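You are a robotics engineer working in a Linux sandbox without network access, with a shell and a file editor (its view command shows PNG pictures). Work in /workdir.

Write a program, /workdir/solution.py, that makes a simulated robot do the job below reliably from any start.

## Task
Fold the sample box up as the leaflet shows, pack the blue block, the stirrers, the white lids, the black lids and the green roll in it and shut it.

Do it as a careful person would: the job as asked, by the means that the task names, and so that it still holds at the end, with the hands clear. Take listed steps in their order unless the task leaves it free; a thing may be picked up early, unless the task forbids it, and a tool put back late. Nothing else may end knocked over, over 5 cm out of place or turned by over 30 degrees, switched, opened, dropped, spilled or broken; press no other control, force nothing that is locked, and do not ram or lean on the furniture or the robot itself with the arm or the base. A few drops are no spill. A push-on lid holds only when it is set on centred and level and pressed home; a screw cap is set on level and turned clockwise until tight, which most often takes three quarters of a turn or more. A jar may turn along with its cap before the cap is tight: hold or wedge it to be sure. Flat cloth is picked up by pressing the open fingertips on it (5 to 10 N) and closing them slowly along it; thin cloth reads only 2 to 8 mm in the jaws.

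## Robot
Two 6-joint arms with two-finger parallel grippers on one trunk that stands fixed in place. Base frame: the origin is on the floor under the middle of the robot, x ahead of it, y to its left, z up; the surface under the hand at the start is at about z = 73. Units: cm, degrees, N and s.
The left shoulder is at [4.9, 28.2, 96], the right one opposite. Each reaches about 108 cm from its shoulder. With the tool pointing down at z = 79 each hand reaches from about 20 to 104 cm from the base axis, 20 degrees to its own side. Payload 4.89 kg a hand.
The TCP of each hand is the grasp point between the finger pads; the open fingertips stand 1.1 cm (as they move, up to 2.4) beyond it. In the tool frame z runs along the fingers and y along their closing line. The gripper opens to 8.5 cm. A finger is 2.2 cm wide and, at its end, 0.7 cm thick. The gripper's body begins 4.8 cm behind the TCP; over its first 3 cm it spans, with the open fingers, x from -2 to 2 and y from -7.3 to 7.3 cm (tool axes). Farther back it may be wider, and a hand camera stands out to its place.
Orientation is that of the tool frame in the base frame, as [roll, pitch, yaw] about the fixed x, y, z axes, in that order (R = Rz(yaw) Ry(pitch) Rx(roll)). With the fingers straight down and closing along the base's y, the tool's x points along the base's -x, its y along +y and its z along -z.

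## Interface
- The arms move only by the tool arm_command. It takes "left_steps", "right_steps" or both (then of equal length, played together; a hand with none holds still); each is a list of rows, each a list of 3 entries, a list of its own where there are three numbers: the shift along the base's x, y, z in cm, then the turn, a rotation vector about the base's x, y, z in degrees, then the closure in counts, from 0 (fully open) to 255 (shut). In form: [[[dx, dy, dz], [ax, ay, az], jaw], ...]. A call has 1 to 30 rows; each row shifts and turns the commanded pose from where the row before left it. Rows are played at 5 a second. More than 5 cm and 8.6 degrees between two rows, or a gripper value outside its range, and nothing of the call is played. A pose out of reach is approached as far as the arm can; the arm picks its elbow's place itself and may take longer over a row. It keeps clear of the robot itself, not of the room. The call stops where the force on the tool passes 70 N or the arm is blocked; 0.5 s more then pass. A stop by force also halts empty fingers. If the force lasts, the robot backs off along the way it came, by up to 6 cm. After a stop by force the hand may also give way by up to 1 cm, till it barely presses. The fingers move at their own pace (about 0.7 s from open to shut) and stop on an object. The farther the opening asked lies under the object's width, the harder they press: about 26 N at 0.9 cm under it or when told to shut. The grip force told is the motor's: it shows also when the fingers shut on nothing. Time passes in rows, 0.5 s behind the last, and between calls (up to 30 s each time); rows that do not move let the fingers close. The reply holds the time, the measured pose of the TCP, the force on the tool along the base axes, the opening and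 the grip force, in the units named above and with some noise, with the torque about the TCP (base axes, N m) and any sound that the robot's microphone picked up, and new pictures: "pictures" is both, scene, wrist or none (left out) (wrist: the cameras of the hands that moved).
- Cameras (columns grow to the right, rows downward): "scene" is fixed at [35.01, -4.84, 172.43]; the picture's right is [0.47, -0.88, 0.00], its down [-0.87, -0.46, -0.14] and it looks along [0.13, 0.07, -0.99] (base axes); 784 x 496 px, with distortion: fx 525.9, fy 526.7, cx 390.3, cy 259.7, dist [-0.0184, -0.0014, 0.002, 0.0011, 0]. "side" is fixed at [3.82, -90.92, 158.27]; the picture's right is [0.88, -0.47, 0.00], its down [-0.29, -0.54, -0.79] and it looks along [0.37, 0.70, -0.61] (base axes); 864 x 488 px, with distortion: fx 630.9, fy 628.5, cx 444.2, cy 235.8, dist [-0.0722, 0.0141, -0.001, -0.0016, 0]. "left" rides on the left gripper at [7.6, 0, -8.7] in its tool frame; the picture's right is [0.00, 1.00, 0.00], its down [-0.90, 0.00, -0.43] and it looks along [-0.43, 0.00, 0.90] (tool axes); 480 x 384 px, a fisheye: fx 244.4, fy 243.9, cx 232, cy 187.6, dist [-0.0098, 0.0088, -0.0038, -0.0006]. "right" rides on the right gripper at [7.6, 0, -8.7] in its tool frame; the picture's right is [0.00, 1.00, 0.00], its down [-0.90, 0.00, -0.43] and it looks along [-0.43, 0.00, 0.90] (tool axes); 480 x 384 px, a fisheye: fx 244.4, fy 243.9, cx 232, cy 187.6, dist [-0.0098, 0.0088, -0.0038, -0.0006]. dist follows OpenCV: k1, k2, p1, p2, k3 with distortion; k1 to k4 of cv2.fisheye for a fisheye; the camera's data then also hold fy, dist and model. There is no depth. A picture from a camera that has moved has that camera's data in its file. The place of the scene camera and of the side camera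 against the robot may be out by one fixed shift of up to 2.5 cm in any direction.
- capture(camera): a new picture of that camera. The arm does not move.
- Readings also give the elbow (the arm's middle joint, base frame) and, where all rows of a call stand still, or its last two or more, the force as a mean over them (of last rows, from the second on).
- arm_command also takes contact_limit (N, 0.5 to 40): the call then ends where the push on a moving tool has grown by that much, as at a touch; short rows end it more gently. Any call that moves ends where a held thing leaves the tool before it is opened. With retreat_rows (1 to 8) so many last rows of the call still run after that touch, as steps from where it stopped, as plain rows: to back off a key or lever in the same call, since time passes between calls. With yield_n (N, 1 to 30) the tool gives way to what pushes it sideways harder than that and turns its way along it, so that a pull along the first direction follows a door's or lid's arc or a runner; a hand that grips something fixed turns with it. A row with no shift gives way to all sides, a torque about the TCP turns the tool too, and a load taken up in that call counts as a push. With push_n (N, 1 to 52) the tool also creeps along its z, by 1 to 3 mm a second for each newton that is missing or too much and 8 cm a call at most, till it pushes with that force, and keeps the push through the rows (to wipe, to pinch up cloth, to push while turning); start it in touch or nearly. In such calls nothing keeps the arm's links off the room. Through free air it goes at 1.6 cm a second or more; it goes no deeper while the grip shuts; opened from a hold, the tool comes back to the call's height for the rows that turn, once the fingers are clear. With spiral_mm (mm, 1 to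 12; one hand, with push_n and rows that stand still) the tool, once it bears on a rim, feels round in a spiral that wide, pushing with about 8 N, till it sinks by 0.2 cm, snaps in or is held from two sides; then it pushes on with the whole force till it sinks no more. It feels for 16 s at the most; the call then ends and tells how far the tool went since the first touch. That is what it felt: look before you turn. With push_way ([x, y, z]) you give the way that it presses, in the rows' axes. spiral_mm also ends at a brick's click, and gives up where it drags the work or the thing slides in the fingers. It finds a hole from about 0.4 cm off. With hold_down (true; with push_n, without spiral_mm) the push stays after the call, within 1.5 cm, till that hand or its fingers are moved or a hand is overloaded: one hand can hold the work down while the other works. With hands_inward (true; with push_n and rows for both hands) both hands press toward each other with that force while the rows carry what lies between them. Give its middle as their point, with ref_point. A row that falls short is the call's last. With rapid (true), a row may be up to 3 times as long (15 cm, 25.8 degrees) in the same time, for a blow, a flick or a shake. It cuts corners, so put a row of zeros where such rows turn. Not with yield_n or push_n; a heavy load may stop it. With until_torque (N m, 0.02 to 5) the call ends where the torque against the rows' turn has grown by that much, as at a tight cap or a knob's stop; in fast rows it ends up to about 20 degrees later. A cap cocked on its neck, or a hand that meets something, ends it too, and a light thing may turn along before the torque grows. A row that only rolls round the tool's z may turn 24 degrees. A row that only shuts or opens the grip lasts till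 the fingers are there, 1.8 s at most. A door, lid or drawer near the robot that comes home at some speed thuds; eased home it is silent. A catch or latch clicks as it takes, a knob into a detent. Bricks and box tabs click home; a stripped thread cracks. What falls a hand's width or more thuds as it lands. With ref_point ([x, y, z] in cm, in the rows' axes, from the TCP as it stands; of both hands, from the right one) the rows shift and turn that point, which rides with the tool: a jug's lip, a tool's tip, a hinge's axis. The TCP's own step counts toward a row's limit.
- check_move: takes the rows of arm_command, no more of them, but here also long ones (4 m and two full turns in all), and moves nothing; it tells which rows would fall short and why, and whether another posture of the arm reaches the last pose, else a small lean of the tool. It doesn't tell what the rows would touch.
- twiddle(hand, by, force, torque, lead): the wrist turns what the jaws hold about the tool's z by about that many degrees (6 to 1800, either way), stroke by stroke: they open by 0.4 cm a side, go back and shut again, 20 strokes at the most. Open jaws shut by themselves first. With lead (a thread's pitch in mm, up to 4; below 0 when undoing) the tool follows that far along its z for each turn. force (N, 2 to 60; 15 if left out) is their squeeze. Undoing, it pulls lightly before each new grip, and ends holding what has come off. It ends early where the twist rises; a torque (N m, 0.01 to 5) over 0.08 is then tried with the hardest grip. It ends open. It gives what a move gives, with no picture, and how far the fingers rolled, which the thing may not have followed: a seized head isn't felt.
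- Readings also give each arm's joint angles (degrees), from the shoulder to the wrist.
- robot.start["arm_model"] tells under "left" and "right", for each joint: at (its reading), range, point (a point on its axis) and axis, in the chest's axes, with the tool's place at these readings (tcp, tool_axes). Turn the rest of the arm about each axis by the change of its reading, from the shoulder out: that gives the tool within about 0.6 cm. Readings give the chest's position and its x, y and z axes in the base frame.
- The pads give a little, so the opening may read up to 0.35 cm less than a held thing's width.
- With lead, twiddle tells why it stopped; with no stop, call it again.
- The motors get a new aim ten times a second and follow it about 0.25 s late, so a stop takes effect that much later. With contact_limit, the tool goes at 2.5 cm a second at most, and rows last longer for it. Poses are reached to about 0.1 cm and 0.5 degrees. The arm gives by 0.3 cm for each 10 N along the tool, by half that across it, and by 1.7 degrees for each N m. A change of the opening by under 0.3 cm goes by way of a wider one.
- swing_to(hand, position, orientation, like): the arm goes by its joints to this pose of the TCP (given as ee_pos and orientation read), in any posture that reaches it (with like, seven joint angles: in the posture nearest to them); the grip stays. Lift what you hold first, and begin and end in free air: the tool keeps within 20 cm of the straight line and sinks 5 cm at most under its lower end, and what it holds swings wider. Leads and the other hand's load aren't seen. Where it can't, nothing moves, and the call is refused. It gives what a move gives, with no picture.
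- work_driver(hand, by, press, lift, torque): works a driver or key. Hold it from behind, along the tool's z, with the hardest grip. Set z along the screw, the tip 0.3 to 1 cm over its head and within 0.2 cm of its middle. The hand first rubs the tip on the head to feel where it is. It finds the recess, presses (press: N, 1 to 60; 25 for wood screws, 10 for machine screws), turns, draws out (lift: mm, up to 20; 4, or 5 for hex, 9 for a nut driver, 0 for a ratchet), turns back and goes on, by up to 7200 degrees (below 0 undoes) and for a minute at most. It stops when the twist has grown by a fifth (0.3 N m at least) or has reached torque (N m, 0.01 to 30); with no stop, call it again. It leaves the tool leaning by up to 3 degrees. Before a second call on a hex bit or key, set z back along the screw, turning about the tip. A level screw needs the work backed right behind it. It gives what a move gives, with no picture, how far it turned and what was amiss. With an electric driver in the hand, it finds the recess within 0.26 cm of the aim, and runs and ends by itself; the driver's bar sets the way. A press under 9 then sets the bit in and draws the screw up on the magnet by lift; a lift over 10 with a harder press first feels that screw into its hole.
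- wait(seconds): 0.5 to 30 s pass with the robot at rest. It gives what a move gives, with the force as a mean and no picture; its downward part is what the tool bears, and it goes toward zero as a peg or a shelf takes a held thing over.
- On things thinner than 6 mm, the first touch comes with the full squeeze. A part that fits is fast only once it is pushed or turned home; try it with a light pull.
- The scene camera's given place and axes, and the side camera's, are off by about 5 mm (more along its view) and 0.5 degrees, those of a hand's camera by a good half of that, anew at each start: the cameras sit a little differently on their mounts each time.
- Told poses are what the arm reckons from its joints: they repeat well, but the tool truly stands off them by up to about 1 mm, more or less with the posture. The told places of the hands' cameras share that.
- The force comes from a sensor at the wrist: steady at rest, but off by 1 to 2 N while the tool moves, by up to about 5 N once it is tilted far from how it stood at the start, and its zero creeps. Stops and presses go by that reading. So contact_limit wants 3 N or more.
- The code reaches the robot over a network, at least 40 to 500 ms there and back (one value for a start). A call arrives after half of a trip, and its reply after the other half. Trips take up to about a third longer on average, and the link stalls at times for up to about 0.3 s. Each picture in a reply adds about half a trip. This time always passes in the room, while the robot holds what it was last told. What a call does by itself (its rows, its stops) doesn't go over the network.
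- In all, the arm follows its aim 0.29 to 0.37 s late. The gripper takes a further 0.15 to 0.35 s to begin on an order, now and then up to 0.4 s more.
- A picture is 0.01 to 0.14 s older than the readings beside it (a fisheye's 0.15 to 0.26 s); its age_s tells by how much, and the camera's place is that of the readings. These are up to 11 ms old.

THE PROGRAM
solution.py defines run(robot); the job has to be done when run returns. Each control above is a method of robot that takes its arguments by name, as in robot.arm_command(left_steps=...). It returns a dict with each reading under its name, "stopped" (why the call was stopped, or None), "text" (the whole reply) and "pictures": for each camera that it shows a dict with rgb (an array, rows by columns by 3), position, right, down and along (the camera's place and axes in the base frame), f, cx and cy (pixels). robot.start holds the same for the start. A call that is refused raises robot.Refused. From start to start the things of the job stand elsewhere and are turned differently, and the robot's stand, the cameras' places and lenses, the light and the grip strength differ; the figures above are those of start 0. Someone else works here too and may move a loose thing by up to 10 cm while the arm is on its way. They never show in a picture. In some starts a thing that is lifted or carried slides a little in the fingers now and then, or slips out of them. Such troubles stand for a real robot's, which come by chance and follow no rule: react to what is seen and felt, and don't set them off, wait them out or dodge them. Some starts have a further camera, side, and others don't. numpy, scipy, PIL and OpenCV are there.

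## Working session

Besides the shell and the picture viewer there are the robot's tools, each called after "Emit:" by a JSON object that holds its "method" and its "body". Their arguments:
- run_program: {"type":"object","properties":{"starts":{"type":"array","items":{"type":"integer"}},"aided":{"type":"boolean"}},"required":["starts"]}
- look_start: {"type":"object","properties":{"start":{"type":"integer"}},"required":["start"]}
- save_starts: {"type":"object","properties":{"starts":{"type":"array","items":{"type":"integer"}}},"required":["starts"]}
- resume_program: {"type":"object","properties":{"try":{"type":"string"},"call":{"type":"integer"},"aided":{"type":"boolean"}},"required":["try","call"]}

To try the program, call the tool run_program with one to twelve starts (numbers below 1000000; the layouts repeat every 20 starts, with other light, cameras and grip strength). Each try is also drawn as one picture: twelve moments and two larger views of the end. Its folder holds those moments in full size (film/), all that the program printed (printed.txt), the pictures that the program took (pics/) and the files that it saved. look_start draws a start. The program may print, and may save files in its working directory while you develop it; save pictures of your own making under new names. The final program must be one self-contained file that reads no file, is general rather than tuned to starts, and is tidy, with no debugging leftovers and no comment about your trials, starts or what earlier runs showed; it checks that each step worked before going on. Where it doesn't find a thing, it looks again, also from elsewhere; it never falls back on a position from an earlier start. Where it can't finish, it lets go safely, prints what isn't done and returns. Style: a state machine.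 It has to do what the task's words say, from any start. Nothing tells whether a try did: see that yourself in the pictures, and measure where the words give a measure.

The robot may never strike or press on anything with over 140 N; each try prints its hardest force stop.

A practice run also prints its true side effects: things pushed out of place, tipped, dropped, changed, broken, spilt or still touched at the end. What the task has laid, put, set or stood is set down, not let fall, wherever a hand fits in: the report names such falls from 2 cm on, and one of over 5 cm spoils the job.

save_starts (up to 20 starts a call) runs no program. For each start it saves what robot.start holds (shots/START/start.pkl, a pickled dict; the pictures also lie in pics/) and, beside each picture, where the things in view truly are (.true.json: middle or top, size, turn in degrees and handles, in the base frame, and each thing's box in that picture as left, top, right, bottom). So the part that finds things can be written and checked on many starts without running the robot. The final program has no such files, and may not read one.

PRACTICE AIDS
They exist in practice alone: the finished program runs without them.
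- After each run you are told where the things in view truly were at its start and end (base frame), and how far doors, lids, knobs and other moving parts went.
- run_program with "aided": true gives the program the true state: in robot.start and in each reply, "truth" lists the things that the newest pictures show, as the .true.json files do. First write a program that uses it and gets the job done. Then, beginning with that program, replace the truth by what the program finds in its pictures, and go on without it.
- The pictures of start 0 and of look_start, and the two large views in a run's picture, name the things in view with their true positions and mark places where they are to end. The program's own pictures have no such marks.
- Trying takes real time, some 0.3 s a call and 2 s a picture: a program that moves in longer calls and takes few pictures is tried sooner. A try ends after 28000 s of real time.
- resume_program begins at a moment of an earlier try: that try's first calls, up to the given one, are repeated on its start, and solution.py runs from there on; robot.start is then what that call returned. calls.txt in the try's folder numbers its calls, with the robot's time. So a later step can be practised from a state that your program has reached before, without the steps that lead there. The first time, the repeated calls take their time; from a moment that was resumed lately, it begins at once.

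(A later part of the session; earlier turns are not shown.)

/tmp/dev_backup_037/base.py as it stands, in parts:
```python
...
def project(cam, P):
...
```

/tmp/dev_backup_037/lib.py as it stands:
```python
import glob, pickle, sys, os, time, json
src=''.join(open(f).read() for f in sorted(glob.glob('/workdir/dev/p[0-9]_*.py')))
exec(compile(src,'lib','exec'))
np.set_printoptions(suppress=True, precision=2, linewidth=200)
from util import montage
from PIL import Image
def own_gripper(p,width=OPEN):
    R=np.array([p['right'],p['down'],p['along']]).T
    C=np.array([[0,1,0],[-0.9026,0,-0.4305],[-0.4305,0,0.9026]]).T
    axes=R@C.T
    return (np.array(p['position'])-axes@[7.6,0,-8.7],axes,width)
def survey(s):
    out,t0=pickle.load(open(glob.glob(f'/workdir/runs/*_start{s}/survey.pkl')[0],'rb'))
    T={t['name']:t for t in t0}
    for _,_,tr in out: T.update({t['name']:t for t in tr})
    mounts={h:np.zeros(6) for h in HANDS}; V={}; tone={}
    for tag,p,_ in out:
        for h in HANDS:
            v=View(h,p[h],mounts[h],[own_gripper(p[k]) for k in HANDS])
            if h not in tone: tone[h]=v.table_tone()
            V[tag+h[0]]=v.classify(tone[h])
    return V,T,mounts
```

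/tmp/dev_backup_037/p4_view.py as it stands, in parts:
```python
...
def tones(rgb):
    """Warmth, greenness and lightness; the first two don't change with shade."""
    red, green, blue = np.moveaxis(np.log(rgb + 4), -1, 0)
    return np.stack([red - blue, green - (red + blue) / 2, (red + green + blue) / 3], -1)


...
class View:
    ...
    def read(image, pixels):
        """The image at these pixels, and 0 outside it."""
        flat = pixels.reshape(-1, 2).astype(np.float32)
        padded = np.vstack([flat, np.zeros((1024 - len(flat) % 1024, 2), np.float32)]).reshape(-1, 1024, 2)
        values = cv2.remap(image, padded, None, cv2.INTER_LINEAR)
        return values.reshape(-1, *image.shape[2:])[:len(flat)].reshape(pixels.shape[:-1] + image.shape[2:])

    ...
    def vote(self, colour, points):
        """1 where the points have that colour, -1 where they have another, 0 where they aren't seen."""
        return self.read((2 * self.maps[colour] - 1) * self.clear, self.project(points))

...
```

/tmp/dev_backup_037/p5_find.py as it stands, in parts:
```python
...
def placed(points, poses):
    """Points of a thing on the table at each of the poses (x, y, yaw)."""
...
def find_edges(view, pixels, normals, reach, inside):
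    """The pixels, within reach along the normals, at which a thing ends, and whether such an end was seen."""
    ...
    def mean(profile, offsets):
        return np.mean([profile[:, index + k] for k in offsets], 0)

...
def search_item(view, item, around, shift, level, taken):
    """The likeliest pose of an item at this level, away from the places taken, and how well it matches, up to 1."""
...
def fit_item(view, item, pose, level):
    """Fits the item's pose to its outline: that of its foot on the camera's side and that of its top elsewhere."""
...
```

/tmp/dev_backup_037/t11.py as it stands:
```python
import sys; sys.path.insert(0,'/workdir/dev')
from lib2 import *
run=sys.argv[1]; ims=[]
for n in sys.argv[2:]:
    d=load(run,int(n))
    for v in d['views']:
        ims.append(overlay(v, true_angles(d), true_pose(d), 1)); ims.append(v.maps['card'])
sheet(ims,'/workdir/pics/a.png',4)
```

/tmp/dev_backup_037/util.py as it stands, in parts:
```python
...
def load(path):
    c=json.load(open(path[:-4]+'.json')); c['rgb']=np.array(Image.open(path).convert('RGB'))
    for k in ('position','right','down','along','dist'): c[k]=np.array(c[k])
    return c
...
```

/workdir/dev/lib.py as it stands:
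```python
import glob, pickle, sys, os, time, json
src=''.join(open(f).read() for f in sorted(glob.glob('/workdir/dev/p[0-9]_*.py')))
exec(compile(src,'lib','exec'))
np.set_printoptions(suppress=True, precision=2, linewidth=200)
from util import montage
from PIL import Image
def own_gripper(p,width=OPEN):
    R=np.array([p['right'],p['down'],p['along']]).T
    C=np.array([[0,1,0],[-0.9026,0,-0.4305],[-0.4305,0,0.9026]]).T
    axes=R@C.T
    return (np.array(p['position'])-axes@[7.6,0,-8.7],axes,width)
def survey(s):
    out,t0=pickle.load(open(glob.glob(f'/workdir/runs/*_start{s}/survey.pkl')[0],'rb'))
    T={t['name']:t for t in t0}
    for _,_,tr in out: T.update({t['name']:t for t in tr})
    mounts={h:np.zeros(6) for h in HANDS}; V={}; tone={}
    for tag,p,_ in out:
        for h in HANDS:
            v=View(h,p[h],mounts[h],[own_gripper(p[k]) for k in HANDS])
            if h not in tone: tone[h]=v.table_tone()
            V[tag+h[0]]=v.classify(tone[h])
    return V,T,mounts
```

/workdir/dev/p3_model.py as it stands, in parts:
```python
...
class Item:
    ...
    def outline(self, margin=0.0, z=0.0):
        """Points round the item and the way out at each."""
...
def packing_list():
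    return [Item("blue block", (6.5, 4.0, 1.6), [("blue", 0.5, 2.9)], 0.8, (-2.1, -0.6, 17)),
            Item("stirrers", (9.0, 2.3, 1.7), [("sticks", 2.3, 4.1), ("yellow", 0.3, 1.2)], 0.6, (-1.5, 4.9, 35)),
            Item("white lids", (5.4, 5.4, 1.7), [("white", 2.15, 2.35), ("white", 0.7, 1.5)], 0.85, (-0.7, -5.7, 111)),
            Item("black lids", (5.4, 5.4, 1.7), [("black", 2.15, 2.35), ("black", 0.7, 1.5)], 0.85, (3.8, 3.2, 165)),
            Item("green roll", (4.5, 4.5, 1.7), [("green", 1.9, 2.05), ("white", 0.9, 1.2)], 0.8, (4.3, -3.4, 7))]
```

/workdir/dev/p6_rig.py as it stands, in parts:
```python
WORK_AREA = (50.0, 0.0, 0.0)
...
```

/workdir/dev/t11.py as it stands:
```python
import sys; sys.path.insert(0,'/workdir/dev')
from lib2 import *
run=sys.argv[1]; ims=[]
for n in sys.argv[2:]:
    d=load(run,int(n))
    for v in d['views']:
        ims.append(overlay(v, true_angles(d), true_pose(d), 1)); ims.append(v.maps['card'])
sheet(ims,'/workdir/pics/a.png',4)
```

```bash
cd /workdir && ./R 041
```

```text
### 041_start0: == END t=589.6 calls 283 cpu 16 | last: LID=94 
### 041_start11: == END t=650.6 calls 289 cpu 17 | last: LID=93 
### 041_start12: == END t=635.4 calls 299 cpu 17 | last: LID=94 
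== CLEAR_WAY fold the right side up (after call 6, cpu 2)
### 041_start14: == END t=785.8 calls 319 cpu 19 | last: LID=94 
== CLEAR_WAY fold the right side up (after call 6, cpu 2)
== CLEAR_WAY fold the left side up (after call 33, cpu 4)
### 041_start3: == END t=677.5 calls 341 cpu 21 | last: LID=94 
!! Failed something lies beside the edge
== RECOVER lift the front wall (after call 55, cpu 5)
== CLEAR_WAY lift the front wall (after call 63, cpu 7)
== MAKE_ROOM lift the back wall (after call 122, cpu 11)
== CLEAR_WAY lift the back wall (after call 132, cpu 12)
FOLD: something lies beside the edge
CHECK_FOLD: the front wall rests at 0 degrees
### 041_start38: == END t=697.6 calls 327 cpu 20 | last: LID=94 
!! Failed something lies beside the edge
== RECOVER lift the front wall (after call 55, cpu 5)
== CLEAR_WAY lift the front wall (after call 63, cpu 7)
== MAKE_ROOM lift the back wall (after call 123, cpu 11)
FOLD: something lies beside the edge
CHECK_FOLD: the front wall rests at 0 degrees
### 041_start41: == END t=794.0 calls 343 cpu 19 | last: LID=93 
== CLEAR_WAY fold the right side up (after call 6, cpu 2)
== MAKE_ROOM lift the back wall (after call 108, cpu 9)
== MAKE_ROOM lift the back wall (after call 118, cpu 10)
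!! Failed stopped in row 7 (left hand): the held thing left the tool; the commanded pose is now the measured one
== RECOVER pack the blue block (after call 200, cpu 14)
PACK: stopped in row 7 (left hand): the held thing left the tool; the commanded pose is now the measured one
CHECK_PACK: no blue block at the right place in the box
### 041_start47: == END t=643.0 calls 291 cpu 17 | last: LID=93 
### 041_start5: == END t=605.5 calls 297 cpu 18 | last: LID=95 
== MAKE_ROOM lift the back wall (after call 92, cpu 8)
### 041_start6: == END t=693.6 calls 307 cpu 18 | last: LID=95 
== MAKE_ROOM lift the back wall (after call 92, cpu 8)
== MAKE_ROOM lift the back wall (after call 102, cpu 9)
### 041_start8: == END t=648.6 calls 305 cpu 18 | last: LID=95 
!! Failed no sight of the black lids
== RECOVER pack the black lids (after call 225, cpu 15)
PACK: no sight of the black lids
CHECK_PACK: no black lids at the right place in the box
### 041_start9: == END t=686.3 calls 298 cpu 17 | last: LID=93 
== MAKE_ROOM lift the back wall (after call 95, cpu 8)
```

```bash
cd /workdir && for s in 3 38; do ./S 041_start$s 46 76 'fit \|check ' | sed 's/box\[\([^]]*\)\]/\1/; s/ RS=..//; s/ LS=..//; s/ FW=.. WT=.. IW=..//' | cut -c1-150; done; ls runs/041_start3/take* | head -20 | tr '\n' ' '
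```

```text
  [46] t=101.1 | L 4.95,7.56,15.84 F-0,-1,0 | R 5.06,-7.49,16.02 F-1,-1,-1 
  [47] SEE left 46.7, -6.4, 73.1 yaw-15.0 RFE=84 LFE=84 RBE=-32 LBE=-33
  [48] SEE right 46.7, -6.4, 73.1 yaw-15.0 RFE=84 LFE=84 RBE=-32 LBE=-33
    crease RFE 0..120
== FOLD lift the front wall (after call 48, cpu 5)
  [49] t=104.2 | L -11.99,12.02,15.96 F0,-0,0 | R -0.95,-1.83,5.51 F-1,-0,1 
  [50] t=106.8 cl | R -0.92,-1.85,0.67 F-0,-0,0 
  [51] t=108.3 press | R -0.88,-1.87,0.35 F-6,-5,46 w8.61 
  [52] SEE left 46.7, -6.4, 73.1 yaw-15.0 RFE=84 LFE=84 RBE=-32
  [53] t=111.0 | L -13.07,11.44,8.93 F0,0,0 w1.49 | r 52N 
  [54] t=112.1 | L -13.04,11.45,2.45 F-0,-0,0 w1.49 | r 52N 
  [55] t=113.4 cl | L -13.03,11.42,1.67 F0,-0,1 w1.49 | r 52N stopped in row 2 (left hand): TOUCH
!! Failed something lies beside the edge
== RECOVER lift the front wall (after call 55, cpu 5)
  [56] t=116.1 | L -13.07,11.46,16.00 F-0,0,-0 w4.48 | r 51N 
  [57] t=118.9 | R -0.98,-1.98,15.79 F-1,0,-0 
== SURVEY lift the front wall (after call 57, cpu 5)
  [58] t=121.3 | L -3.28,25.39,33.91 F-0,-0,0 | R 6.30,-11.37,33.77 F-1,-0,-0 
  [59] SEE left 46.8, -6.4, 73.1 yaw-15.0 RFE=84 LFE=84 RBE=-32 LBE=-33
  [60] SEE right 46.8, -6.4, 73.1 yaw-15.0 RFE=84 LFE=84 RBE=-32 LBE=-33
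    spot white lids r12 seen [39.37  9.91 -0.  ] err [-0.03  0.01]
== CHECK_FOLD lift the front wall (after call 60, cpu 6)
  [61] t=124.5 | L 5.07,7.55,15.96 F0,-0,0 | R 5.02,-7.56,16.01 F-0,0,-0 
  [62] SEE left 46.8, -6.4, 73.1 yaw-15.0 RFE=84 LFE=84 RBE=-32 LBE=-33
  [63] SEE right 46.8, -6.4, 73.1 yaw-15.0 RFE=84 LFE=84 RBE=-32 LBE=-33
    crease FW 0..4
    crease FW 0..4
== CLEAR_WAY lift the front wall (after call 63, cpu 7)
  [64] t=127.9 | R -0.04,-26.02,18.99 F-0,1,0 
  [66] t=130.8 | L -10.07,9.61,8.96 F-0,-0,0 
  [67] SEE left 46.8, -6.4, 73.1 yaw-15.0 RFE=84 LFE=84 LBE=-33
    spot white lids r1.8 seen [39.3   9.94 -0.  ] err [-0.1   0.04]
  [69] t=133.8 | L -11.40,13.97,3.00 F0,-0,1 w7.88 
  [70] t=135.5 cl | L -11.41,13.95,0.53 F-0,-0,0 w7.88 
  [71] t=137.8 | L -11.39,13.95,0.66 F0,-0,-0 w5.29 g20 
  [72] t=138.8 | L -11.43,13.94,3.29 F0,-0,-0 w5.29 g19 
  [73] t=140.1 | L -18.69,14.16,3.25 F-0,-0,0 w5.29 g19 
  [74] t=142.1 cl | L -18.68,14.12,0.58 F-0,-0,0 w5.29 g20 stopped in row 1 (left hand): TOUCH
  [75] t=144.8 | L -18.69,14.03,8.49 F0,-0,-0 w6.13 
  [76] t=147.7 | L 5.00,7.53,15.92 F-0,0,0 | R 4.98,-7.50,15.96 F0,0,-0 
  [46] t=108.3 | L 4.95,7.65,15.83 F-0,0,0 | R 4.93,-7.53,16.05 F1,0,-1 
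  [47] SEE left 46.5, -3.4, 73.1 yaw3.0 RFE=82 LFE=86 RBE=-34 LBE=-31
  [48] SEE right 46.5, -3.4, 73.1 yaw3.0 RFE=82 LFE=86 RBE=-34 LBE=-31
    crease RFE 0..120
== FOLD lift the front wall (after call 48, cpu 5)
  [49] t=111.7 | L -12.00,11.95,15.96 F0,-0,0 | R -1.04,-1.80,5.54 F1,0,-0 
  [50] t=114.4 cl | R -1.04,-1.83,0.80 F1,0,1 
  [51] t=116.0 press | R -1.02,-1.84,0.33 F-8,-3,45 
  [52] SEE left 46.5, -3.4, 73.1 yaw3.0 RFE=82 LFE=86 RBE=-34
  [53] t=119.1 | L -13.08,11.33,8.98 F0,0,1 w1.49 | r 51N 
  [54] t=120.3 | L -13.01,11.41,2.49 F-0,0,1 w1.49 | r 51N 
  [55] t=121.7 cl | L -13.08,11.39,1.66 F0,-0,1 w1.49 | r 49N stopped in row 2 (left hand): TOUCH
!! Failed something lies beside the edge
== RECOVER lift the front wall (after call 55, cpu 5)
  [56] t=124.6 | L -13.11,11.42,15.99 F0,0,0 w4.50 | r 50N 
  [57] t=127.5 | R -1.10,-1.93,15.76 F1,0,-1 
== SURVEY lift the front wall (after call 57, cpu 5)
  [58] t=130.3 | L 4.69,22.10,33.99 F-0,0,0 | R 2.67,-15.81,33.74 F-0,1,-1 
  [59] SEE left 46.5, -3.4, 73.1 yaw3.0 RFE=82 LFE=86 RBE=-34 LBE=-31
  [60] SEE right 46.5, -3.4, 73.1 yaw3.0 RFE=82 LFE=86 RBE=-34 LBE=-31
    spot white lids r12 seen [32.11 10.3  -0.  ] err [0.01 0.  ]
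== CHECK_FOLD lift the front wall (after call 60, cpu 6)
  [61] t=133.6 | L 4.95,7.48,15.99 F0,0,1 | R 4.96,-7.54,15.99 F1,-0,-0 
  [62] SEE left 46.5, -3.4, 73.1 yaw3.0 RFE=82 LFE=86 RBE=-34 LBE=-31
  [63] SEE right 46.5, -3.4, 73.1 yaw3.0 RFE=82 LFE=86 RBE=-34 LBE=-31
    crease FW 0..4
    crease FW 0..4
== CLEAR_WAY lift the front wall (after call 63, cpu 7)
  [64] t=137.4 | R -0.04,-26.06,19.02 F0,1,-1 
  [66] t=141.0 | L -9.93,11.88,8.93 F-0,-0,0 
  [67] SEE left 46.5, -3.4, 73.1 yaw3.0 RFE=82 LFE=86 RBE=-34 LBE=-31
    spot white lids r1.8 seen [32.02 10.39 -0.  ] err [-0.08  0.09]
  [69] t=143.7 | L -13.83,14.44,2.96 F-0,0,1 w7.81 
  [70] t=146.4 cl | L -13.91,14.48,0.45 F0,0,1 w7.81 
  [71] t=148.8 | L -13.94,14.45,0.61 F-0,-0,0 w5.27 g34 
  [72] t=150.0 | L -13.94,14.46,3.18 F0,0,-0 w5.27 g34 
  [73] t=151.2 | L -16.82,16.63,3.20 F0,-0,0 w5.27 g34 
  [74] t=153.4 cl | L -16.81,16.62,0.60 F0,-0,1 w5.27 g35 stopped in row 1 (left hand): TOUCH
  [75] t=156.0 | L -16.72,16.63,8.58 F0,0,-0 w6.17 
  [76] t=159.4 | L 5.03,7.51,15.98 F-0,0,0 | R 4.98,-7.49,16.01 F-0,-0,-0 
runs/041_start3/take_003.pkl runs/041_start3/take_006.pkl runs/041_start3/take_010.pkl runs/041_start3/take_018.pkl runs/041_start3/take_022.pkl runs/041_start3/take_030.pkl runs/041_start3/take_034.pkl runs/041_start3/take_039.pkl runs/041_start3/take_043.pkl runs/041_start3/take_048.pkl runs/041_start3/take_052.pkl runs/041_start3/take_060.pkl runs/041_start3/take_063.pkl runs/041_start3/take_067.pkl runs/041_start3/take_078.pkl runs/041_start3/take_082.pkl runs/041_start3/take_090.pkl runs/041_start3/take_094.pkl runs/041_start3/take_104.pkl runs/041_start3/take_108.pkl 
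```

```bash
cd /workdir/dev && python3 - <<'EOF'
import glob, pickle, numpy as np
for d in sorted(glob.glob('/workdir/runs/041_*')+glob.glob('/workdir/runs/037_*')):
    last={}
    for f in sorted(glob.glob(d+'/take_*.pkl')):
        t=pickle.load(open(f,'rb'))
        for k in ['blue block','stirrers','white lids','black lids','green roll','sample box']:
            if k in t['truth']:
                c=np.array(t['truth'][k]['centre'][:2])
                if k in last and np.linalg.norm(c-last[k])>1.2 and not (t['tag'].startswith(('CHECK_PACK','CLEAR_WAY','MAKE_ROOM')) ): print(d[-11:], t['n'], t['tag'], k, last[k], c)
                last[k]=c
EOF
```

```text
037_start15 306 SURVEY shut the lid blue block [45.8  2.6] [43.7  1.4]
037_start15 306 SURVEY shut the lid stirrers [44.   8.1] [40.5  6.2]
037_start15 306 SURVEY shut the lid white lids [49.1 -1.4] [47.9 -1.7]
037_start15 306 SURVEY shut the lid black lids [49.6  8.8] [45.4  7.9]
037_start15 306 SURVEY shut the lid green roll [52.6  2.8] [49.4  3.1]
037_start15 306 SURVEY shut the lid sample box [47.5  4.1] [44.9  3.3]
037_start15 332 SURVEY shut the lid blue block [43.7  1.4] [42.  -0.2]
037_start15 332 SURVEY shut the lid stirrers [40.5  6.2] [37.7  3.6]
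037_start15 332 SURVEY shut the lid black lids [45.4  7.9] [41.9  6. ]
037_start15 332 SURVEY shut the lid green roll [49.4  3.1] [47.   2.9]
037_start15 332 SURVEY shut the lid sample box [44.9  3.3] [42.6  1.9]
037_start16 22 SURVEY fold the right side up blue block [77.6 31.6] [79.5 32.5]
037_start18 386 SURVEY pack the blue block sample box [44.4 -4.2] [46.4 -8.9]
037_start19 33 CHECK_FOLD fold the right side up black lids [ 56.1 -22.9] [ 46.8 -25.9]
/037_start7 307 SURVEY shut the lid blue block [69.7  0.5] [73.9  0.1]
/037_start7 307 SURVEY shut the lid stirrers [69.4 -5.1] [75.  -5.4]
/037_start7 307 SURVEY shut the lid white lids [68.3  5.5] [71.6  4.8]
/037_start7 307 SURVEY shut the lid black lids [64.  -3.1] [69.2 -4.8]
/037_start7 307 SURVEY shut the lid green roll [63.3  3.5] [67.9  1.7]
/037_start7 307 SURVEY shut the lid sample box [67.6 -0.2] [72.1 -1.1]
/037_start7 333 SURVEY shut the lid blue block [73.9  0.1] [77.7  0.9]
/037_start7 333 SURVEY shut the lid stirrers [75.  -5.4] [80.3 -4. ]
/037_start7 333 SURVEY shut the lid white lids [71.6  4.8] [74.4  5. ]
/037_start7 333 SURVEY shut the lid black lids [69.2 -4.8] [74.7 -4.8]
/037_start7 333 SURVEY shut the lid green roll [67.9  1.7] [71.9  0.8]
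/037_start7 333 SURVEY shut the lid sample box [72.1 -1.1] [76.3 -0.7]
/037_start7 369 CHECK_FOLD shut the lid blue block [77.7  0.9] [79.  1.]
/037_start7 369 CHECK_FOLD shut the lid stirrers [80.3 -4. ] [82.2 -3.6]
/037_start7 369 CHECK_FOLD shut the lid black lids [74.7 -4.8] [76.9 -5. ]
/037_start7 369 CHECK_FOLD shut the lid green roll [71.9  0.8] [73.3  0.1]
/037_start7 369 CHECK_FOLD shut the lid sample box [76.3 -0.7] [77.8 -0.8]
/041_start0 39 CHECK_FOLD fold the left front ear in white lids [37.8 18.2] [44.3 11.6]
/041_start3 60 SURVEY lift the front wall white lids [32.8 12.4] [39.4  9.9]
041_start38 60 SURVEY lift the front wall white lids [26.8 11.5] [32.1 10.3]
041_start41 205 SURVEY pack the blue block blue block [57.9 25.8] [52.3 22.8]
041_start47 290 CHECK_FOLD shut the lid stirrers [69.2 -5.3] [70.9 -5.9]
041_start47 290 CHECK_FOLD shut the lid black lids [64.3 -3.9] [65.8 -5.2]
041_start47 290 CHECK_FOLD shut the lid green roll [63.5  2.9] [64.1  1.5]
041_start47 290 CHECK_FOLD shut the lid sample box [67.7 -0.2] [68.7 -1.1]
/041_start9 297 CHECK_FOLD shut the lid stirrers [47.   2.8] [45.6  3.3]
/041_start9 297 CHECK_FOLD shut the lid black lids [52.9  1.3] [51.6  2.4]
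/041_start9 297 CHECK_FOLD shut the lid green roll [53.8 -5.4] [53.3 -4.1]
```

```bash
cd /workdir && F() { sed 's/box\[\([^]]*\)\]/\1/; s/ RS=..//; s/ LS=..//; s/ FW=.. WT=.. IW=..//' | cut -c1-150; }; ./S 041_start47 277 291 'fit \|check ' | F;  ./S 041_start9 284 298 'fit \|check ' | F; ./S 041_start41 190 225 'fit \|check ' | F
```

```text
  [277] SEE right 67.7, -0.2, 73.1 yaw-179.0 RBE=88 LBE=91 BW=8 LID=12 FLAP=74 RW=91 LW=89
    crease BW 8..22
== FOLD shut the lid (after call 277, cpu 15)
  [278] t=597.4 | L -7.54,-6.02,7.61 F-1,-0,0 w0.00 g27 | R 31.61,3.01,21.92 F0,-0,-1 w0.00 g27 
  [279] t=599.0 cl | L -7.52,-6.02,5.55 F-0,0,-0 w0.00 g27 
  [280] t=600.6 press | L -7.71,-6.02,4.76 F2,-1,22 w0.00 g27 
  [281] t=608.4 | l 24N | R 14.32,0.27,15.79 F1,-0,0 w0.00 g28 
  [282] t=609.4 | l 24N | R 13.09,-0.01,16.15 F1,1,1 w0.00 g28 
  [283] t=624.9 cl | l 25N | R -1.31,1.79,8.60 F3,-2,2 w0.00 g27 
  [284] t=627.0 cl | l 25N | R -3.45,3.01,6.70 F2,-1,2 w0.00 g27 
  [285] t=629.0 | L -12.63,-6.05,8.47 F-0,0,-0 w0.00 g27 
  [286] t=631.8 cl | R -3.65,3.00,4.78 F1,0,7 w0.00 g24 
  [287] t=634.3 | R -3.49,3.05,6.15 F0,-0,-0 w0.00 g27 
== CHECK_FOLD shut the lid (after call 287, cpu 16)
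  [288] t=638.8 | L 0.39,-10.00,15.48 F-1,-0,0 | R 0.02,10.01,15.91 F0,0,-0 
  [289] SEE left 68.7, -1.1, 73.1 yaw-171.0 RBE=89 LBE=89 LID=93 RW=91 LW=89
  [290] SEE right 68.7, -1.1, 73.1 yaw-171.0 RBE=89 LBE=89 LID=93 RW=91 LW=89
    crease LID 90..110
== FINISH  (after call 290, cpu 17)
  [291] t=643.0 | L 15.43,-22.88,33.93 F-1,0,-0 | R 21.58,14.57,33.90 F0,0,0 
== END t=643.0 calls 291 cpu 17
  [284] SEE right 49.1, -2.1, 73.1 yaw3.0 RBE=89 LBE=91 BW=10 FLAP=75 RW=93 LW=90
    crease BW 4..18
== FOLD shut the lid (after call 284, cpu 16)
  [285] t=641.3 | L 31.89,3.03,22.00 F-0,-0,2 w0.00 g29 | R -7.69,-6.05,7.61 F-0,-0,0 w0.00 g27 
  [286] t=643.0 cl | R -7.67,-6.05,5.62 F0,0,0 w0.00 g27 
  [287] t=644.6 press | R -7.60,-6.06,4.92 F-2,-3,22 w0.00 g28 
  [288] t=651.5 | L 15.68,0.67,15.37 F0,1,3 w0.00 g29 | r 25N 
  [289] t=652.8 | L 13.01,0.03,16.19 F1,1,3 w0.00 g29 | r 25N 
  [290] t=668.4 cl | L -1.34,1.82,8.61 F4,-2,5 w0.00 g29 | r 26N 
  [291] t=670.6 cl | L -3.53,2.99,6.73 F1,-2,4 w0.00 g29 | r 26N 
  [292] t=672.7 | R -13.02,-6.04,8.87 F-1,-0,-1 w0.00 g27 
  [293] t=675.6 cl | L -3.61,3.01,4.78 F-0,-0,8 w0.00 g27 
  [294] t=677.2 | L -3.53,3.01,6.18 F-0,-0,2 w0.00 g29 
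== CHECK_FOLD shut the lid (after call 294, cpu 16)
  [295] t=681.7 | L -0.04,9.93,15.96 F0,-1,2 | R 0.02,-10.11,15.85 F-0,-1,-1 
  [296] SEE left 48.3, -1.3, 73.1 yaw10.0 RBE=90 LBE=90 LID=93 RW=93 LW=90
  [297] SEE right 48.3, -1.3, 73.1 yaw10.0 RBE=90 LBE=90 LID=93 RW=93 LW=90
    crease LID 90..112
== FINISH  (after call 297, cpu 17)
  [298] t=686.3 | L 5.06,19.60,33.94 F-0,0,1 | R -1.05,-17.87,34.03 F-0,-0,-0 
== END t=686.3 calls 298 cpu 17
  [190] SEE right 38.8, 0.8, 73.1 yaw1.0 RBE=90 LBE=92 BW=3 FLAP=76 RW=92 LW=92
    crease FLAP 72..76
== PACK pack the blue block (after call 190, cpu 14)
  [191] t=454.2 | R 0.01,-26.02,18.94 F-0,0,0 
  [193] t=459.7 | L 23.41,27.31,9.04 F0,-0,-0 
  [194] SEE left 38.8, 0.8, 73.1 yaw1.0 RFE=90 RBE=90 LBE=92 LW=92
    spot blue block r1.8 seen [57.9  25.86 37.15] err [0.   0.06] 0
  [196] t=462.8 | L 19.72,24.75,3.02 F0,0,-0 w6.38 
  [197] t=465.6 cl | L 19.63,24.76,0.59 F0,0,-0 w6.38 
  [198] t=467.5 | L 19.62,24.75,0.69 F-0,0,-1 w3.99 g39 
  [199] t=468.9 | L 19.63,24.75,3.31 F0,-0,-1 w3.99 g39 
  [200] t=471.2 | L 7.21,18.67,3.14 F0,-0,-0 w3.00 stopped in row 7 (left hand): the held thing left the tool
!! Failed stopped in row 7 (left hand): the held thing left the tool
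== RECOVER pack the blue block (after call 200, cpu 14)
  [201] t=474.2 | L 7.22,18.64,16.06 F0,0,-1 w6.00 
  [202] t=476.3 | R 0.03,-25.99,18.94 F-1,0,0 
== SURVEY pack the blue block (after call 202, cpu 14)
  [203] t=481.1 | L 11.53,18.06,34.01 F0,-0,-1 | R 10.83,-19.91,33.95 F-1,0,0 
  [204] SEE left 38.8, 0.8, 73.1 yaw1.0 RBE=90 LBE=92 BW=3 RW=92 LW=92
  [205] SEE right 38.8, 0.8, 73.1 yaw1.0 RBE=90 LBE=92 BW=3 RW=92 LW=92
    spot blue block r12 seen [52.33 22.76 36.14] err [ 0.03 -0.04] -1
== CHECK_PACK pack the blue block (after call 205, cpu 15)
  [206] t=485.1 | L 4.93,7.50,16.02 F-0,-0,-0 | R 4.93,-7.49,15.99 F-1,-0,1 
  [207] SEE left 38.8, 0.8, 73.1 yaw1.0 RBE=90 LBE=92 WT=93 IW=86 BW=3
  [208] SEE right 38.8, 0.8, 73.1 yaw1.0 RBE=90 LBE=92 WT=93 IW=86 BW=3
  [209] t=488.5 | L -0.09,25.94,19.11 F0,-0,-0 
  [210] t=492.9 | R 5.23,0.07,9.98 F-1,-0,1 
  [211] SEE right 38.8, 0.8, 73.1 yaw1.0 LFE=90 RBE=90 LBE=92 BW=3
    spot blue block r8 NOT SEEN [52.33 22.7  36.86] 
== PACK pack the blue block (after call 211, cpu 15)
  [212] t=497.3 | R -0.10,-26.00,19.01 F-1,1,0 
  [214] t=502.8 | L 17.56,24.25,9.13 F0,-0,0 
  [215] SEE left 38.8, 0.8, 73.1 yaw1.0 RFE=90 LBE=92 LW=92
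    spot blue block r1.8 seen [52.3  22.77 37.  ] err [ 0.   -0.03] -0
  [217] t=505.9 | L 14.02,21.78,3.00 F-0,0,0 w6.38 
  [218] t=507.8 cl | L 14.03,21.80,0.47 F0,-0,-0 w6.38 
  [219] t=509.8 | L 14.01,21.79,0.60 F-0,0,0 w3.99 g39 
  [220] t=511.1 | L 14.02,21.77,3.22 F0,1,-1 w3.99 g40 
  [221] t=512.9 | L 5.05,17.53,3.23 F1,-0,-0 w3.99 g39 
  [222] t=514.5 | L 5.02,17.52,3.20 F0,0,-1 w3.99 g39 
  [223] t=515.8 | L 5.00,17.54,6.21 F-0,0,-1 w3.99 g39 
  [224] t=518.4 | L -2.13,-0.57,6.20 F-0,1,-1 w3.99 g39 
  [225] t=521.8 cl | L -2.09,-0.57,0.92 F0,-0,0 w3.99 g39 stopped in row 2 (left hand): TOUCH
```

```bash
cd /workdir && F() { sed 's/box\[\([^]]*\)\]/\1/; s/ RS=..//; s/ LS=..//; s/ FW=.. WT=.. IW=..//' | cut -c1-150; }; ./S 041_start8 216 240 'fit \|check ' | F;  ./S 041_start6 91 112 'fit \|check \|spot' | F; python3 dev/t11.py 041_start8 225
```

```text
  [216] t=460.2 | L 5.02,7.53,16.06 F-1,0,0 | R 4.94,-7.48,15.95 F0,-0,0 
  [217] SEE left 42.8, 1.0, 73.1 yaw-2.0 RBE=90 LBE=88 WT=92 IW=88 BW=3
  [218] SEE right 42.8, 1.0, 73.1 yaw-2.0 RBE=90 LBE=88 WT=92 IW=88 BW=3
  [219] t=462.9 | R 0.01,-26.04,19.00 F1,0,-0 
  [220] t=467.1 | L 5.37,-0.05,9.93 F-0,0,0 
  [221] SEE left 42.8, 1.0, 73.1 yaw-2.0 LFE=90 RBE=90 LBE=88 BW=3
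    spot blue block r1.8 seen [40.82  0.64 14.55] err [-0.08  0.04] -0 at [-1.95 -0.51] 17
    spot stirrers r1.8 seen [41.35  6.04 31.17] err [0.05 0.24] -2 at [-1.63  4.91] 33
    spot white lids r1.8 seen [41.93 -4.72 -0.  ] err [-0.07 -0.02] at [-0.63 -5.81] 2
== PACK pack the black lids (after call 221, cpu 14)
  [222] t=471.1 | L 0.03,25.97,18.96 F-1,0,0 
  [224] t=475.2 | R 43.80,-16.87,9.47 F-7,1,11 w8.60 g3 
  [225] SEE right 42.8, 1.0, 73.1 yaw-2.0 LFE=90 LBE=88 WT=92 FLAP=73 RW=91
    spot black lids r1.8 NOT SEEN [ 81.58 -18.82   0.  ] 
    spot black lids r12 NOT SEEN [ 81.58 -18.82   0.  ] 
!! Failed no sight of the black lids
== RECOVER pack the black lids (after call 225, cpu 15)
  [226] t=477.4 | L 0.02,25.95,18.98 F-0,0,0 | r 11N 
  [227] t=479.8 | R 43.82,-17.02,15.54 F0,-0,-1 
== SURVEY pack the black lids (after call 227, cpu 15)
  [228] t=483.2 | L 6.60,18.18,33.93 F-1,0,0 | R 8.02,-19.89,33.58 F1,-0,0 
  [229] SEE left 42.8, 1.0, 73.1 yaw-2.0 RBE=90 LBE=88 WT=92 RW=91 LW=92
  [230] SEE right 42.8, 1.0, 73.1 yaw-2.0 RBE=90 LBE=88 WT=92 RW=91 LW=92
    spot black lids r42 seen [ 37.57 -22.26  -0.  ] err [0.27 0.04]
== CHECK_PACK pack the black lids (after call 230, cpu 15)
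  [231] t=486.4 | L 4.99,7.48,16.07 F-0,1,0 | R 5.00,-7.47,15.99 F1,-0,0 
  [232] SEE left 42.8, 1.0, 73.1 yaw-2.0 RBE=90 LBE=88 WT=92 IW=88 BW=3
  [233] SEE right 42.8, 1.0, 73.1 yaw-2.0 RBE=90 LBE=88 WT=92 IW=88 BW=3
  [234] t=489.0 | R -0.00,-25.92,18.98 F0,0,0 
  [235] t=493.2 | L 5.29,-0.05,9.97 F-1,0,1 
  [236] SEE left 42.8, 1.0, 73.1 yaw-2.0 LFE=90 RBE=90 LBE=88 BW=3
    spot blue block r1.8 seen [40.85  0.63 14.46] err [-0.05  0.03] -1 at [-1.86 -0.56] 17
    spot stirrers r1.8 seen [41.39  6.01 30.54] err [0.09 0.21] -2 at [-1.53  4.84] 33
    spot white lids r1.8 seen [41.96 -4.7   0.  ] err [-0.04  0.  ] at [-0.53 -5.84] 2
    spot black lids r8 NOT SEEN [ 37.49 -22.14  -0.  ] 
== PACK pack the black lids (after call 236, cpu 15)
  [237] t=497.3 | L -0.06,26.01,18.95 F-0,-0,-0 
  [239] t=501.4 | R -0.01,-22.02,8.95 F0,0,0 
  [240] SEE right 42.8, 1.0, 73.1 yaw-2.0 RFE=90 RBE=90 RW=91
    spot black lids r1.8 seen [ 37.35 -22.36  -0.  ] err [ 0.05 -0.06]
  [91] SEE left 54.5, -3.7, 73.1 yaw5.0 RBE=92 LBE=90 WT=92 IW=88
  [92] SEE right 54.5, -3.7, 73.1 yaw5.0 RBE=92 LBE=90 WT=92 IW=88
    crease LBE 80..120
== MAKE_ROOM lift the back wall (after call 92, cpu 8)
  [93] t=226.8 | L -2.55,9.65,6.61 F-0,0,1 w3.51 | R 5.04,-11.98,15.98 F-0,1,-0 
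  [94] t=229.1 cl | L -2.53,9.61,3.11 F0,1,1 w3.51 
  [95] t=231.5 | L -2.53,9.62,3.11 F-0,1,0 w0.28 g36 
  [96] SEE right 54.5, -3.7, 73.2 yaw5.0 LFE=90 RBE=92 LBE=90
  [97] t=233.8 | L -2.45,9.64,3.12 F0,1,0 w0.28 g36 
  [98] t=237.3 | L -2.49,9.64,16.14 F0,0,-0 w3.00 
  [99] t=239.3 | R 5.41,-12.02,15.99 F-0,0,0 
  [100] t=243.2 | L 19.90,7.46,16.11 F-0,0,-0 | R 20.08,-7.42,16.02 F-1,0,1 
  [101] SEE left 54.2, -3.7, 73.1 yaw6.0 RBE=92 LBE=89
  [102] SEE right 54.2, -3.7, 73.1 yaw6.0 RBE=92 LBE=89
== MAKE_ROOM lift the back wall (after call 102, cpu 9)
  [103] t=248.5 | L -2.47,9.65,6.49 F0,0,0 w3.49 | R 5.12,-11.86,16.01 F-0,0,0 
  [104] t=250.8 cl | L -2.48,9.63,2.96 F-0,0,1 w3.49 
  [105] t=253.2 | L -2.47,9.62,3.00 F0,1,0 w0.28 g35 
  [106] SEE right 54.2, -3.7, 73.2 yaw5.0 LFE=90 RBE=92 LBE=89
  [107] t=255.5 | L -2.48,9.64,3.02 F0,0,-0 w0.28 g35 
  [108] t=259.0 | L -2.50,9.65,16.05 F0,0,-1 w3.00 
  [109] t=261.0 | R 5.77,-11.83,16.01 F0,1,0 
  [110] t=264.9 | L 20.00,7.41,15.93 F-0,0,0 | R 19.99,-7.48,16.01 F-1,1,0 
  [111] SEE left 53.6, -3.7, 73.2 yaw5.0 RBE=92 LBE=89
  [112] SEE right 53.6, -3.7, 73.2 yaw5.0 RBE=92 LBE=89
== FOLD lift the back wall (after call 112, cpu 9)
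```

View /workdir/pics/a.png

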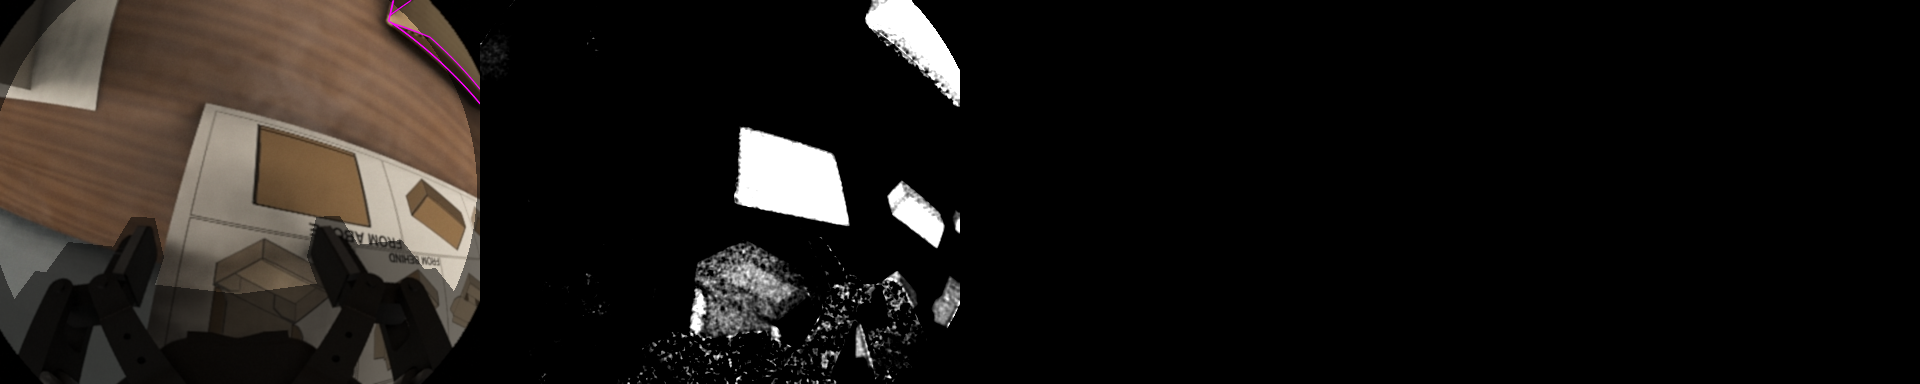

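```bash
cd /workdir && grep -n 'spot black' runs/041_start8/log.txt | head -5; grep -h 'spot .* r\(12\|42\) seen' runs/041_*/log.txt runs/037_*/log.txt | awk '{print}' | python3 -c "
import sys,re
for l in sys.stdin:
    m=re.search(r'err \[ *(\S+) +(\S+) *\]',l)
    if not m or abs(float(m.group(1)))+abs(float(m.group(2)))>0.9: print(l.strip())
"; for d in runs/041_*; do echo $d $(grep -m5 'r42' $d/log.txt | wc -l) $(sed -n '1,/== FOLD\|== CLEAR/p' $d/log.txt | grep -c 'r42 seen'); done; python3 dev/t11.py 041_start8 3
```

```text
13:    spot black lids r42 seen [ 81.58 -18.82   0.  ] err [44.28  3.48]
346:    spot black lids r1.8 NOT SEEN [ 81.58 -18.82   0.  ] 
347:    spot black lids r12 NOT SEEN [ 81.58 -18.82   0.  ] 
357:    spot black lids r42 seen [ 37.57 -22.26  -0.  ] err [0.27 0.04]
369:    spot black lids r8 NOT SEEN [ 37.49 -22.14  -0.  ] 
spot black lids r42 seen [ 81.58 -18.82   0.  ] err [44.28  3.48]
runs/041_start0 5 5
runs/041_start11 5 5
runs/041_start12 5 5
runs/041_start14 5 5
runs/041_start3 5 5
runs/041_start38 5 5
runs/041_start41 5 5
runs/041_start47 5 5
runs/041_start5 5 5
runs/041_start6 5 5
runs/041_start8 5 5
runs/041_start9 5 5
```

View /workdir/pics/a.png

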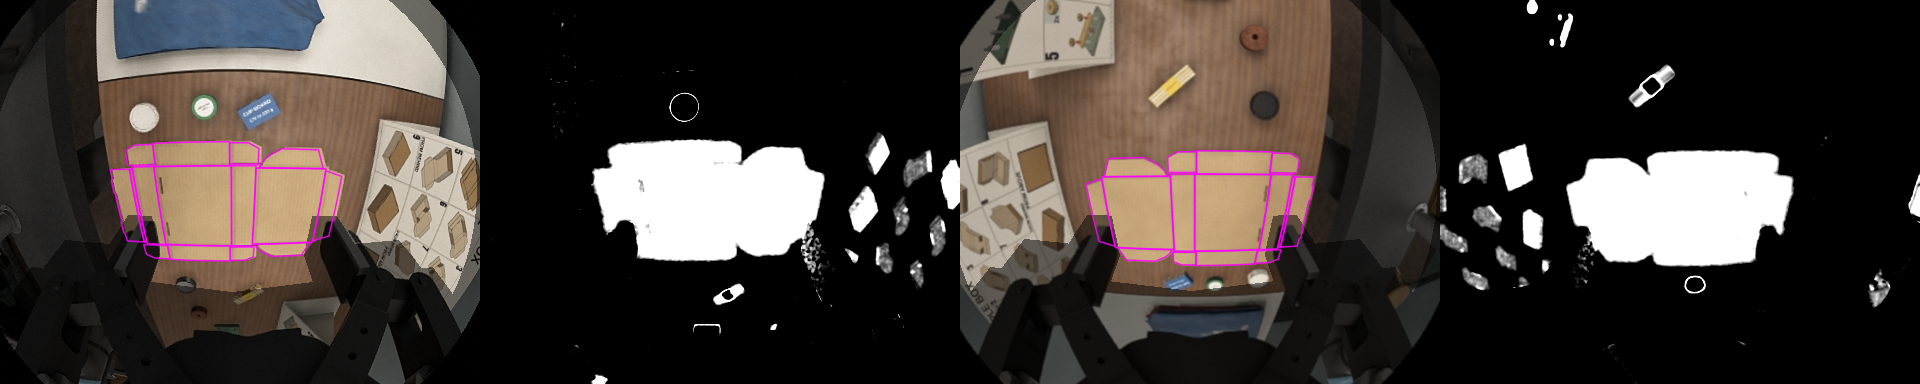

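```bash
cd /workdir/dev && cat > t14.py <<'EOF'
from lib2 import *
from multiprocessing import Pool
def one(f):
    run, n = f.split('/')[-2], int(f[-7:-4]); d = load(run, n); out = []
    if len(d['views']) < 2 or d['views'][0].position[2] < 110: return out
    items = packing_list()
    for it in items:
        t = d['truth'].get(it.name)
        if not t: continue
        c = np.array(t['centre'][:2])
        if t['centre'][2] > 73.95: continue
        tr, fa = [], []
        for v in d['views']:
            p, m = search_item(v, it, c, 1.8, 0.0, []); tr.append((m, v))
            p, m = search_item(v, it, WORK_AREA, 42, 0.0, [c, c+[2,0], c-[2,0], c+[0,2], c-[0,2]]); fa.append((m, p, v))
        m, v = max(tr, key=lambda x: x[0]); fm, fp, fv = max(fa, key=lambda x: x[0])
        lt = lambda v, p: np.median(v.read(v.tones[..., 2], v.project(placed(it.marks[1][1] if len(it.marks)>1 else it.marks[0][1], [*p[:2], 0]))))
        out.append((it.name, run, n, round(m, 2), round(fm, 2), fp[:2].round(0), round(float(lt(v, c)), 2), round(float(lt(fv, fp)), 2)))
    return out
fs = sorted(glob.glob('/workdir/runs/0[2-4]*/take_003.pkl'))
with Pool(6) as P: res = [r for o in P.map(one, fs) for r in o]
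for name in ['blue block', 'stirrers', 'white lids', 'black lids', 'green roll']:
    R = [r for r in res if r[0] == name]
    print(name, len(R), 'true min', sorted(r[3] for r in R)[:5], 'false max', sorted(r[4] for r in R)[-6:])
for r in sorted([r for r in res if r[0] == 'black lids'], key=lambda r: -r[4])[:14]: print(r)
EOF
nproc; time python3 t14.py
```

```text
2
blue block 32 true min [np.float32(1.0), np.float32(1.0), np.float32(1.0), np.float32(1.0), np.float32(1.0)] false max [np.float64(0.49), np.float64(0.58), np.float64(0.58), np.float64(0.59), np.float64(0.6), np.float64(0.6)]
stirrers 32 true min [np.float32(0.64), np.float32(0.82), np.float32(0.84), np.float32(0.84), np.float32(0.86)] false max [np.float64(0.3), np.float64(0.3), np.float64(0.3), np.float64(0.3), np.float64(0.31), np.float64(0.37)]
white lids 32 true min [np.float32(1.0), np.float32(1.0), np.float32(1.0), np.float32(1.0), np.float32(1.0)] false max [np.float64(0.79), np.float64(0.8), np.float64(0.8), np.float64(0.8), np.float64(0.82), np.float64(0.84)]
black lids 32 true min [np.float32(0.9), np.float32(0.91), np.float32(0.91), np.float32(0.95), np.float32(0.97)] false max [np.float64(0.87), np.float64(0.87), np.float64(0.87), np.float64(0.87), np.float64(0.88), np.float64(0.9)]
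green roll 32 true min [np.float32(0.99), np.float32(0.99), np.float32(0.99), np.float32(1.0), np.float32(1.0)] false max [np.float64(0.24), np.float64(0.24), np.float64(0.24), np.float64(0.24), np.float64(0.24), np.float64(0.24)]
('black lids', '041_start8', 3, np.float32(0.9), np.float64(0.9), array([ 81., -19.]), 3.94, 5.08)
('black lids', '041_start0', 3, np.float32(1.0), np.float64(0.88), array([ 80., -25.]), 4.48, 4.86)
('black lids', '026_start1', 3, np.float32(1.0), np.float64(0.87), array([ 75., -17.]), 4.65, 4.91)
('black lids', '028_start1', 3, np.float32(1.0), np.float64(0.87), array([ 75., -17.]), 4.65, 4.91)
('black lids', '037_start15', 3, np.float32(0.99), np.float64(0.87), array([ 85., -14.]), 4.74, 5.12)
('black lids', '041_start12', 3, np.float32(1.0), np.float64(0.87), array([ 86., -22.]), 4.98, 5.09)
('black lids', '041_start41', 3, np.float32(1.0), np.float64(0.86), array([ 75., -17.]), 4.77, 4.96)
('black lids', '028_start17', 3, np.float32(1.0), np.float64(0.85), array([ 76., -10.]), 4.88, 5.27)
('black lids', '041_start6', 3, np.float32(1.0), np.float64(0.85), array([ 91., -19.]), 4.99, 5.14)
('black lids', '026_start16', 3, np.float32(1.0), np.float64(0.8), array([ 84., -10.]), 4.91, 5.06)
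('black lids', '037_start16', 3, np.float32(1.0), np.float64(0.8), array([ 84., -10.]), 4.91, 5.08)
('black lids', '041_start47', 3, np.float32(1.0), np.float64(0.78), array([ 91., -17.]), 4.75, 4.97)
('black lids', '041_start5', 3, np.float32(0.97), np.float64(0.78), array([ 90., -15.]), 4.31, 5.19)
('black lids', '037_start2', 3, np.float32(0.99), np.float64(0.76), array([ 90., -17.]), 4.63, 5.22)
real	0m20.730s
user	0m40.621s
sys	0m0.351s
```

```bash
cd /workdir/dev && cat > t15.py <<'EOF'
from lib2 import *
from multiprocessing import Pool
def terms(view, item, pose, level=0.0):
    ring = item.outline(0.9, level + item.height / 2)[0][::2]; beside = placed(ring, pose)
    return [round(float(x),2) for x in (min(view.vote(c, placed(p + [0, 0, level], pose)).mean(-1) for c, p in item.marks), view.vote(item.marks[0][0], beside).mean(-1), view.vote("ground", beside).mean(-1))]
def share(view, item, pose, level=0.0):
    pose = fit_item(view, item, pose, level); (points, out) = item.outline(0.0, level)
    inside = np.max([1 - view.maps["ground"]] + [view.maps[colour] for colour, _ in item.marks], 0)
    far = ((view.position - placed(points, pose)) * (placed(points + out, pose) - placed(points, pose))).sum(1) < 0
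    rim = points + np.outer(far, [0, 0, item.height]); px = lambda p: view.project(placed(p, pose))
    pixels = px(rim); along = px(rim + 0.1 * np.cross([0, 0, 1], out)) - pixels
    normals = along[:, ::-1] * [1, -1] / np.linalg.norm(along, axis=1, keepdims=True)
    normals *= np.sign(((px(rim + 0.1 * out) - pixels) * normals).sum(1))[:, None]
    edges, seen = find_edges(view, pixels, normals, 3, inside)
    return round(float((seen & (abs(((pixels - edges) * normals).sum(1)) < 1.5)).mean()), 2)
def one(f):
    run, n = f.split('/')[-2], int(f[-7:-4]); d = load(run, n); out = []
    wide = len(d['views']) == 2 and d['views'][0].position[2] > 110
    if not wide and n % 5: return out
    for it in packing_list():
        t = d['truth'].get(it.name)
        if not t or t['centre'][2] > 73.95: continue
        c = np.array(t['centre'][:2]); tr, fa = [], []
        for v in d['views']:
            p, m = search_item(v, it, c, 1.8, 0.0, []); tr.append((m, p, v))
            if it.name[-4:] == 'lids' and (wide or n % 15 == 0): p, m = search_item(v, it, WORK_AREA, 42, 0.0, [c, c+[2,0], c-[2,0], c+[0,2], c-[0,2]]); fa.append((m, p, v))
        m, p, v = max(tr, key=lambda x: x[0])
        if m >= it.sure: out.append(('T', it.name, wide, run, n, round(float(m), 2), *terms(v, it, p), share(v, it, p)))
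        for m, p, v in fa:
            if m > 0.68: out.append(('F', it.name, wide, run, n, round(float(m), 2), *terms(v, it, p), share(v, it, p), p[:2].round(0)))
    return out
fs = sorted(glob.glob('/workdir/runs/0[2-4]*/take_003.pkl') + glob.glob('/workdir/runs/041*/take_*.pkl'))
with Pool(2) as P: res = [r for o in P.map(one, sorted(set(fs))) for r in o]
pickle.dump(res, open('/tmp/res15.pkl', 'wb'))
for name in ['blue block', 'stirrers', 'white lids', 'black lids', 'green roll']:
  for wide in (True, False):
    for k in 'TF':
        R = np.array([r[5:10] for r in res if r[:3] == (k, name, wide)])
        if len(R): print(k, name, wide, len(R), *[f'{w} {np.percentile(R[:, i], [0, 5, 50, 95, 100])}' for i, w in ((2,'same'), (3,'ground'), (4,'share'))])
EOF
time python3 t15.py
```

```text
T blue block True 35 same [-1.   -1.   -1.   -0.63 -0.61] ground [0.4  0.41 0.58 0.97 1.  ] share [0.69 0.72 0.97 1.   1.  ]
T blue block False 46 same [-1.   -1.   -0.82 -0.57 -0.48] ground [0.21 0.41 0.61 1.   1.  ] share [0.39 0.45 0.78 1.   1.  ]
T stirrers True 35 same [-0.99 -0.99 -0.8  -0.49 -0.48] ground [0.78 0.79 0.97 1.   1.  ] share [0.39 0.42 0.92 1.   1.  ]
T stirrers False 50 same [-1.   -1.   -0.61 -0.38 -0.34] ground [0.43 0.56 0.79 1.   1.  ] share [0.28 0.37 0.67 0.92 1.  ]
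T white lids True 35 same [-1.   -1.   -1.   -1.   -0.98] ground [0.49 0.65 1.   1.   1.  ] share [0.75 0.83 1.   1.   1.  ]
F white lids True 54 same [-0.61 -0.57 -0.4  -0.27 -0.23] ground [0.03 0.06 0.11 0.32 0.35] share [0.06 0.08 0.25 0.42 0.47]
T white lids False 34 same [-1.   -1.   -0.95 -0.64 -0.52] ground [0.45 0.57 0.94 1.   1.  ] share [0.53 0.6  0.83 1.   1.  ]
F white lids False 28 same [-0.59 -0.44 -0.31 -0.23 -0.22] ground [0.01 0.02 0.12 0.25 0.41] share [0.08 0.11 0.18 0.3  0.31]
T black lids True 36 same [-1.   -1.   -1.   -0.96 -0.91] ground [0.88 0.89 1.   1.   1.  ] share [0.39 0.39 0.7  1.   1.  ]
F black lids True 19 same [-0.53 -0.52 -0.43 -0.32 -0.27] ground [0.25 0.28 0.36 0.41 0.41] share [0.06 0.1  0.17 0.31 0.36]
T black lids False 42 same [-1.   -1.   -0.93 -0.61 -0.56] ground [0.56 0.59 0.91 1.   1.  ] share [0.   0.33 0.58 0.92 1.  ]
F black lids False 6 same [-0.29 -0.29 -0.23 -0.17 -0.16] ground [0.09 0.1  0.16 0.44 0.5 ] share [0.   0.02 0.11 0.18 0.19]
T green roll True 36 same [-1. -1. -1. -1. -1.] ground [0.7  0.91 0.99 1.   1.  ] share [0.11 0.36 0.45 0.59 0.69]
T green roll False 61 same [-1.   -1.   -0.99 -0.66 -0.58] ground [0.56 0.64 0.96 1.   1.  ] share [0.47 0.5  0.67 1.   1.  ]
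real	0m16.163s
user	0m25.557s
sys	0m4.276s
```

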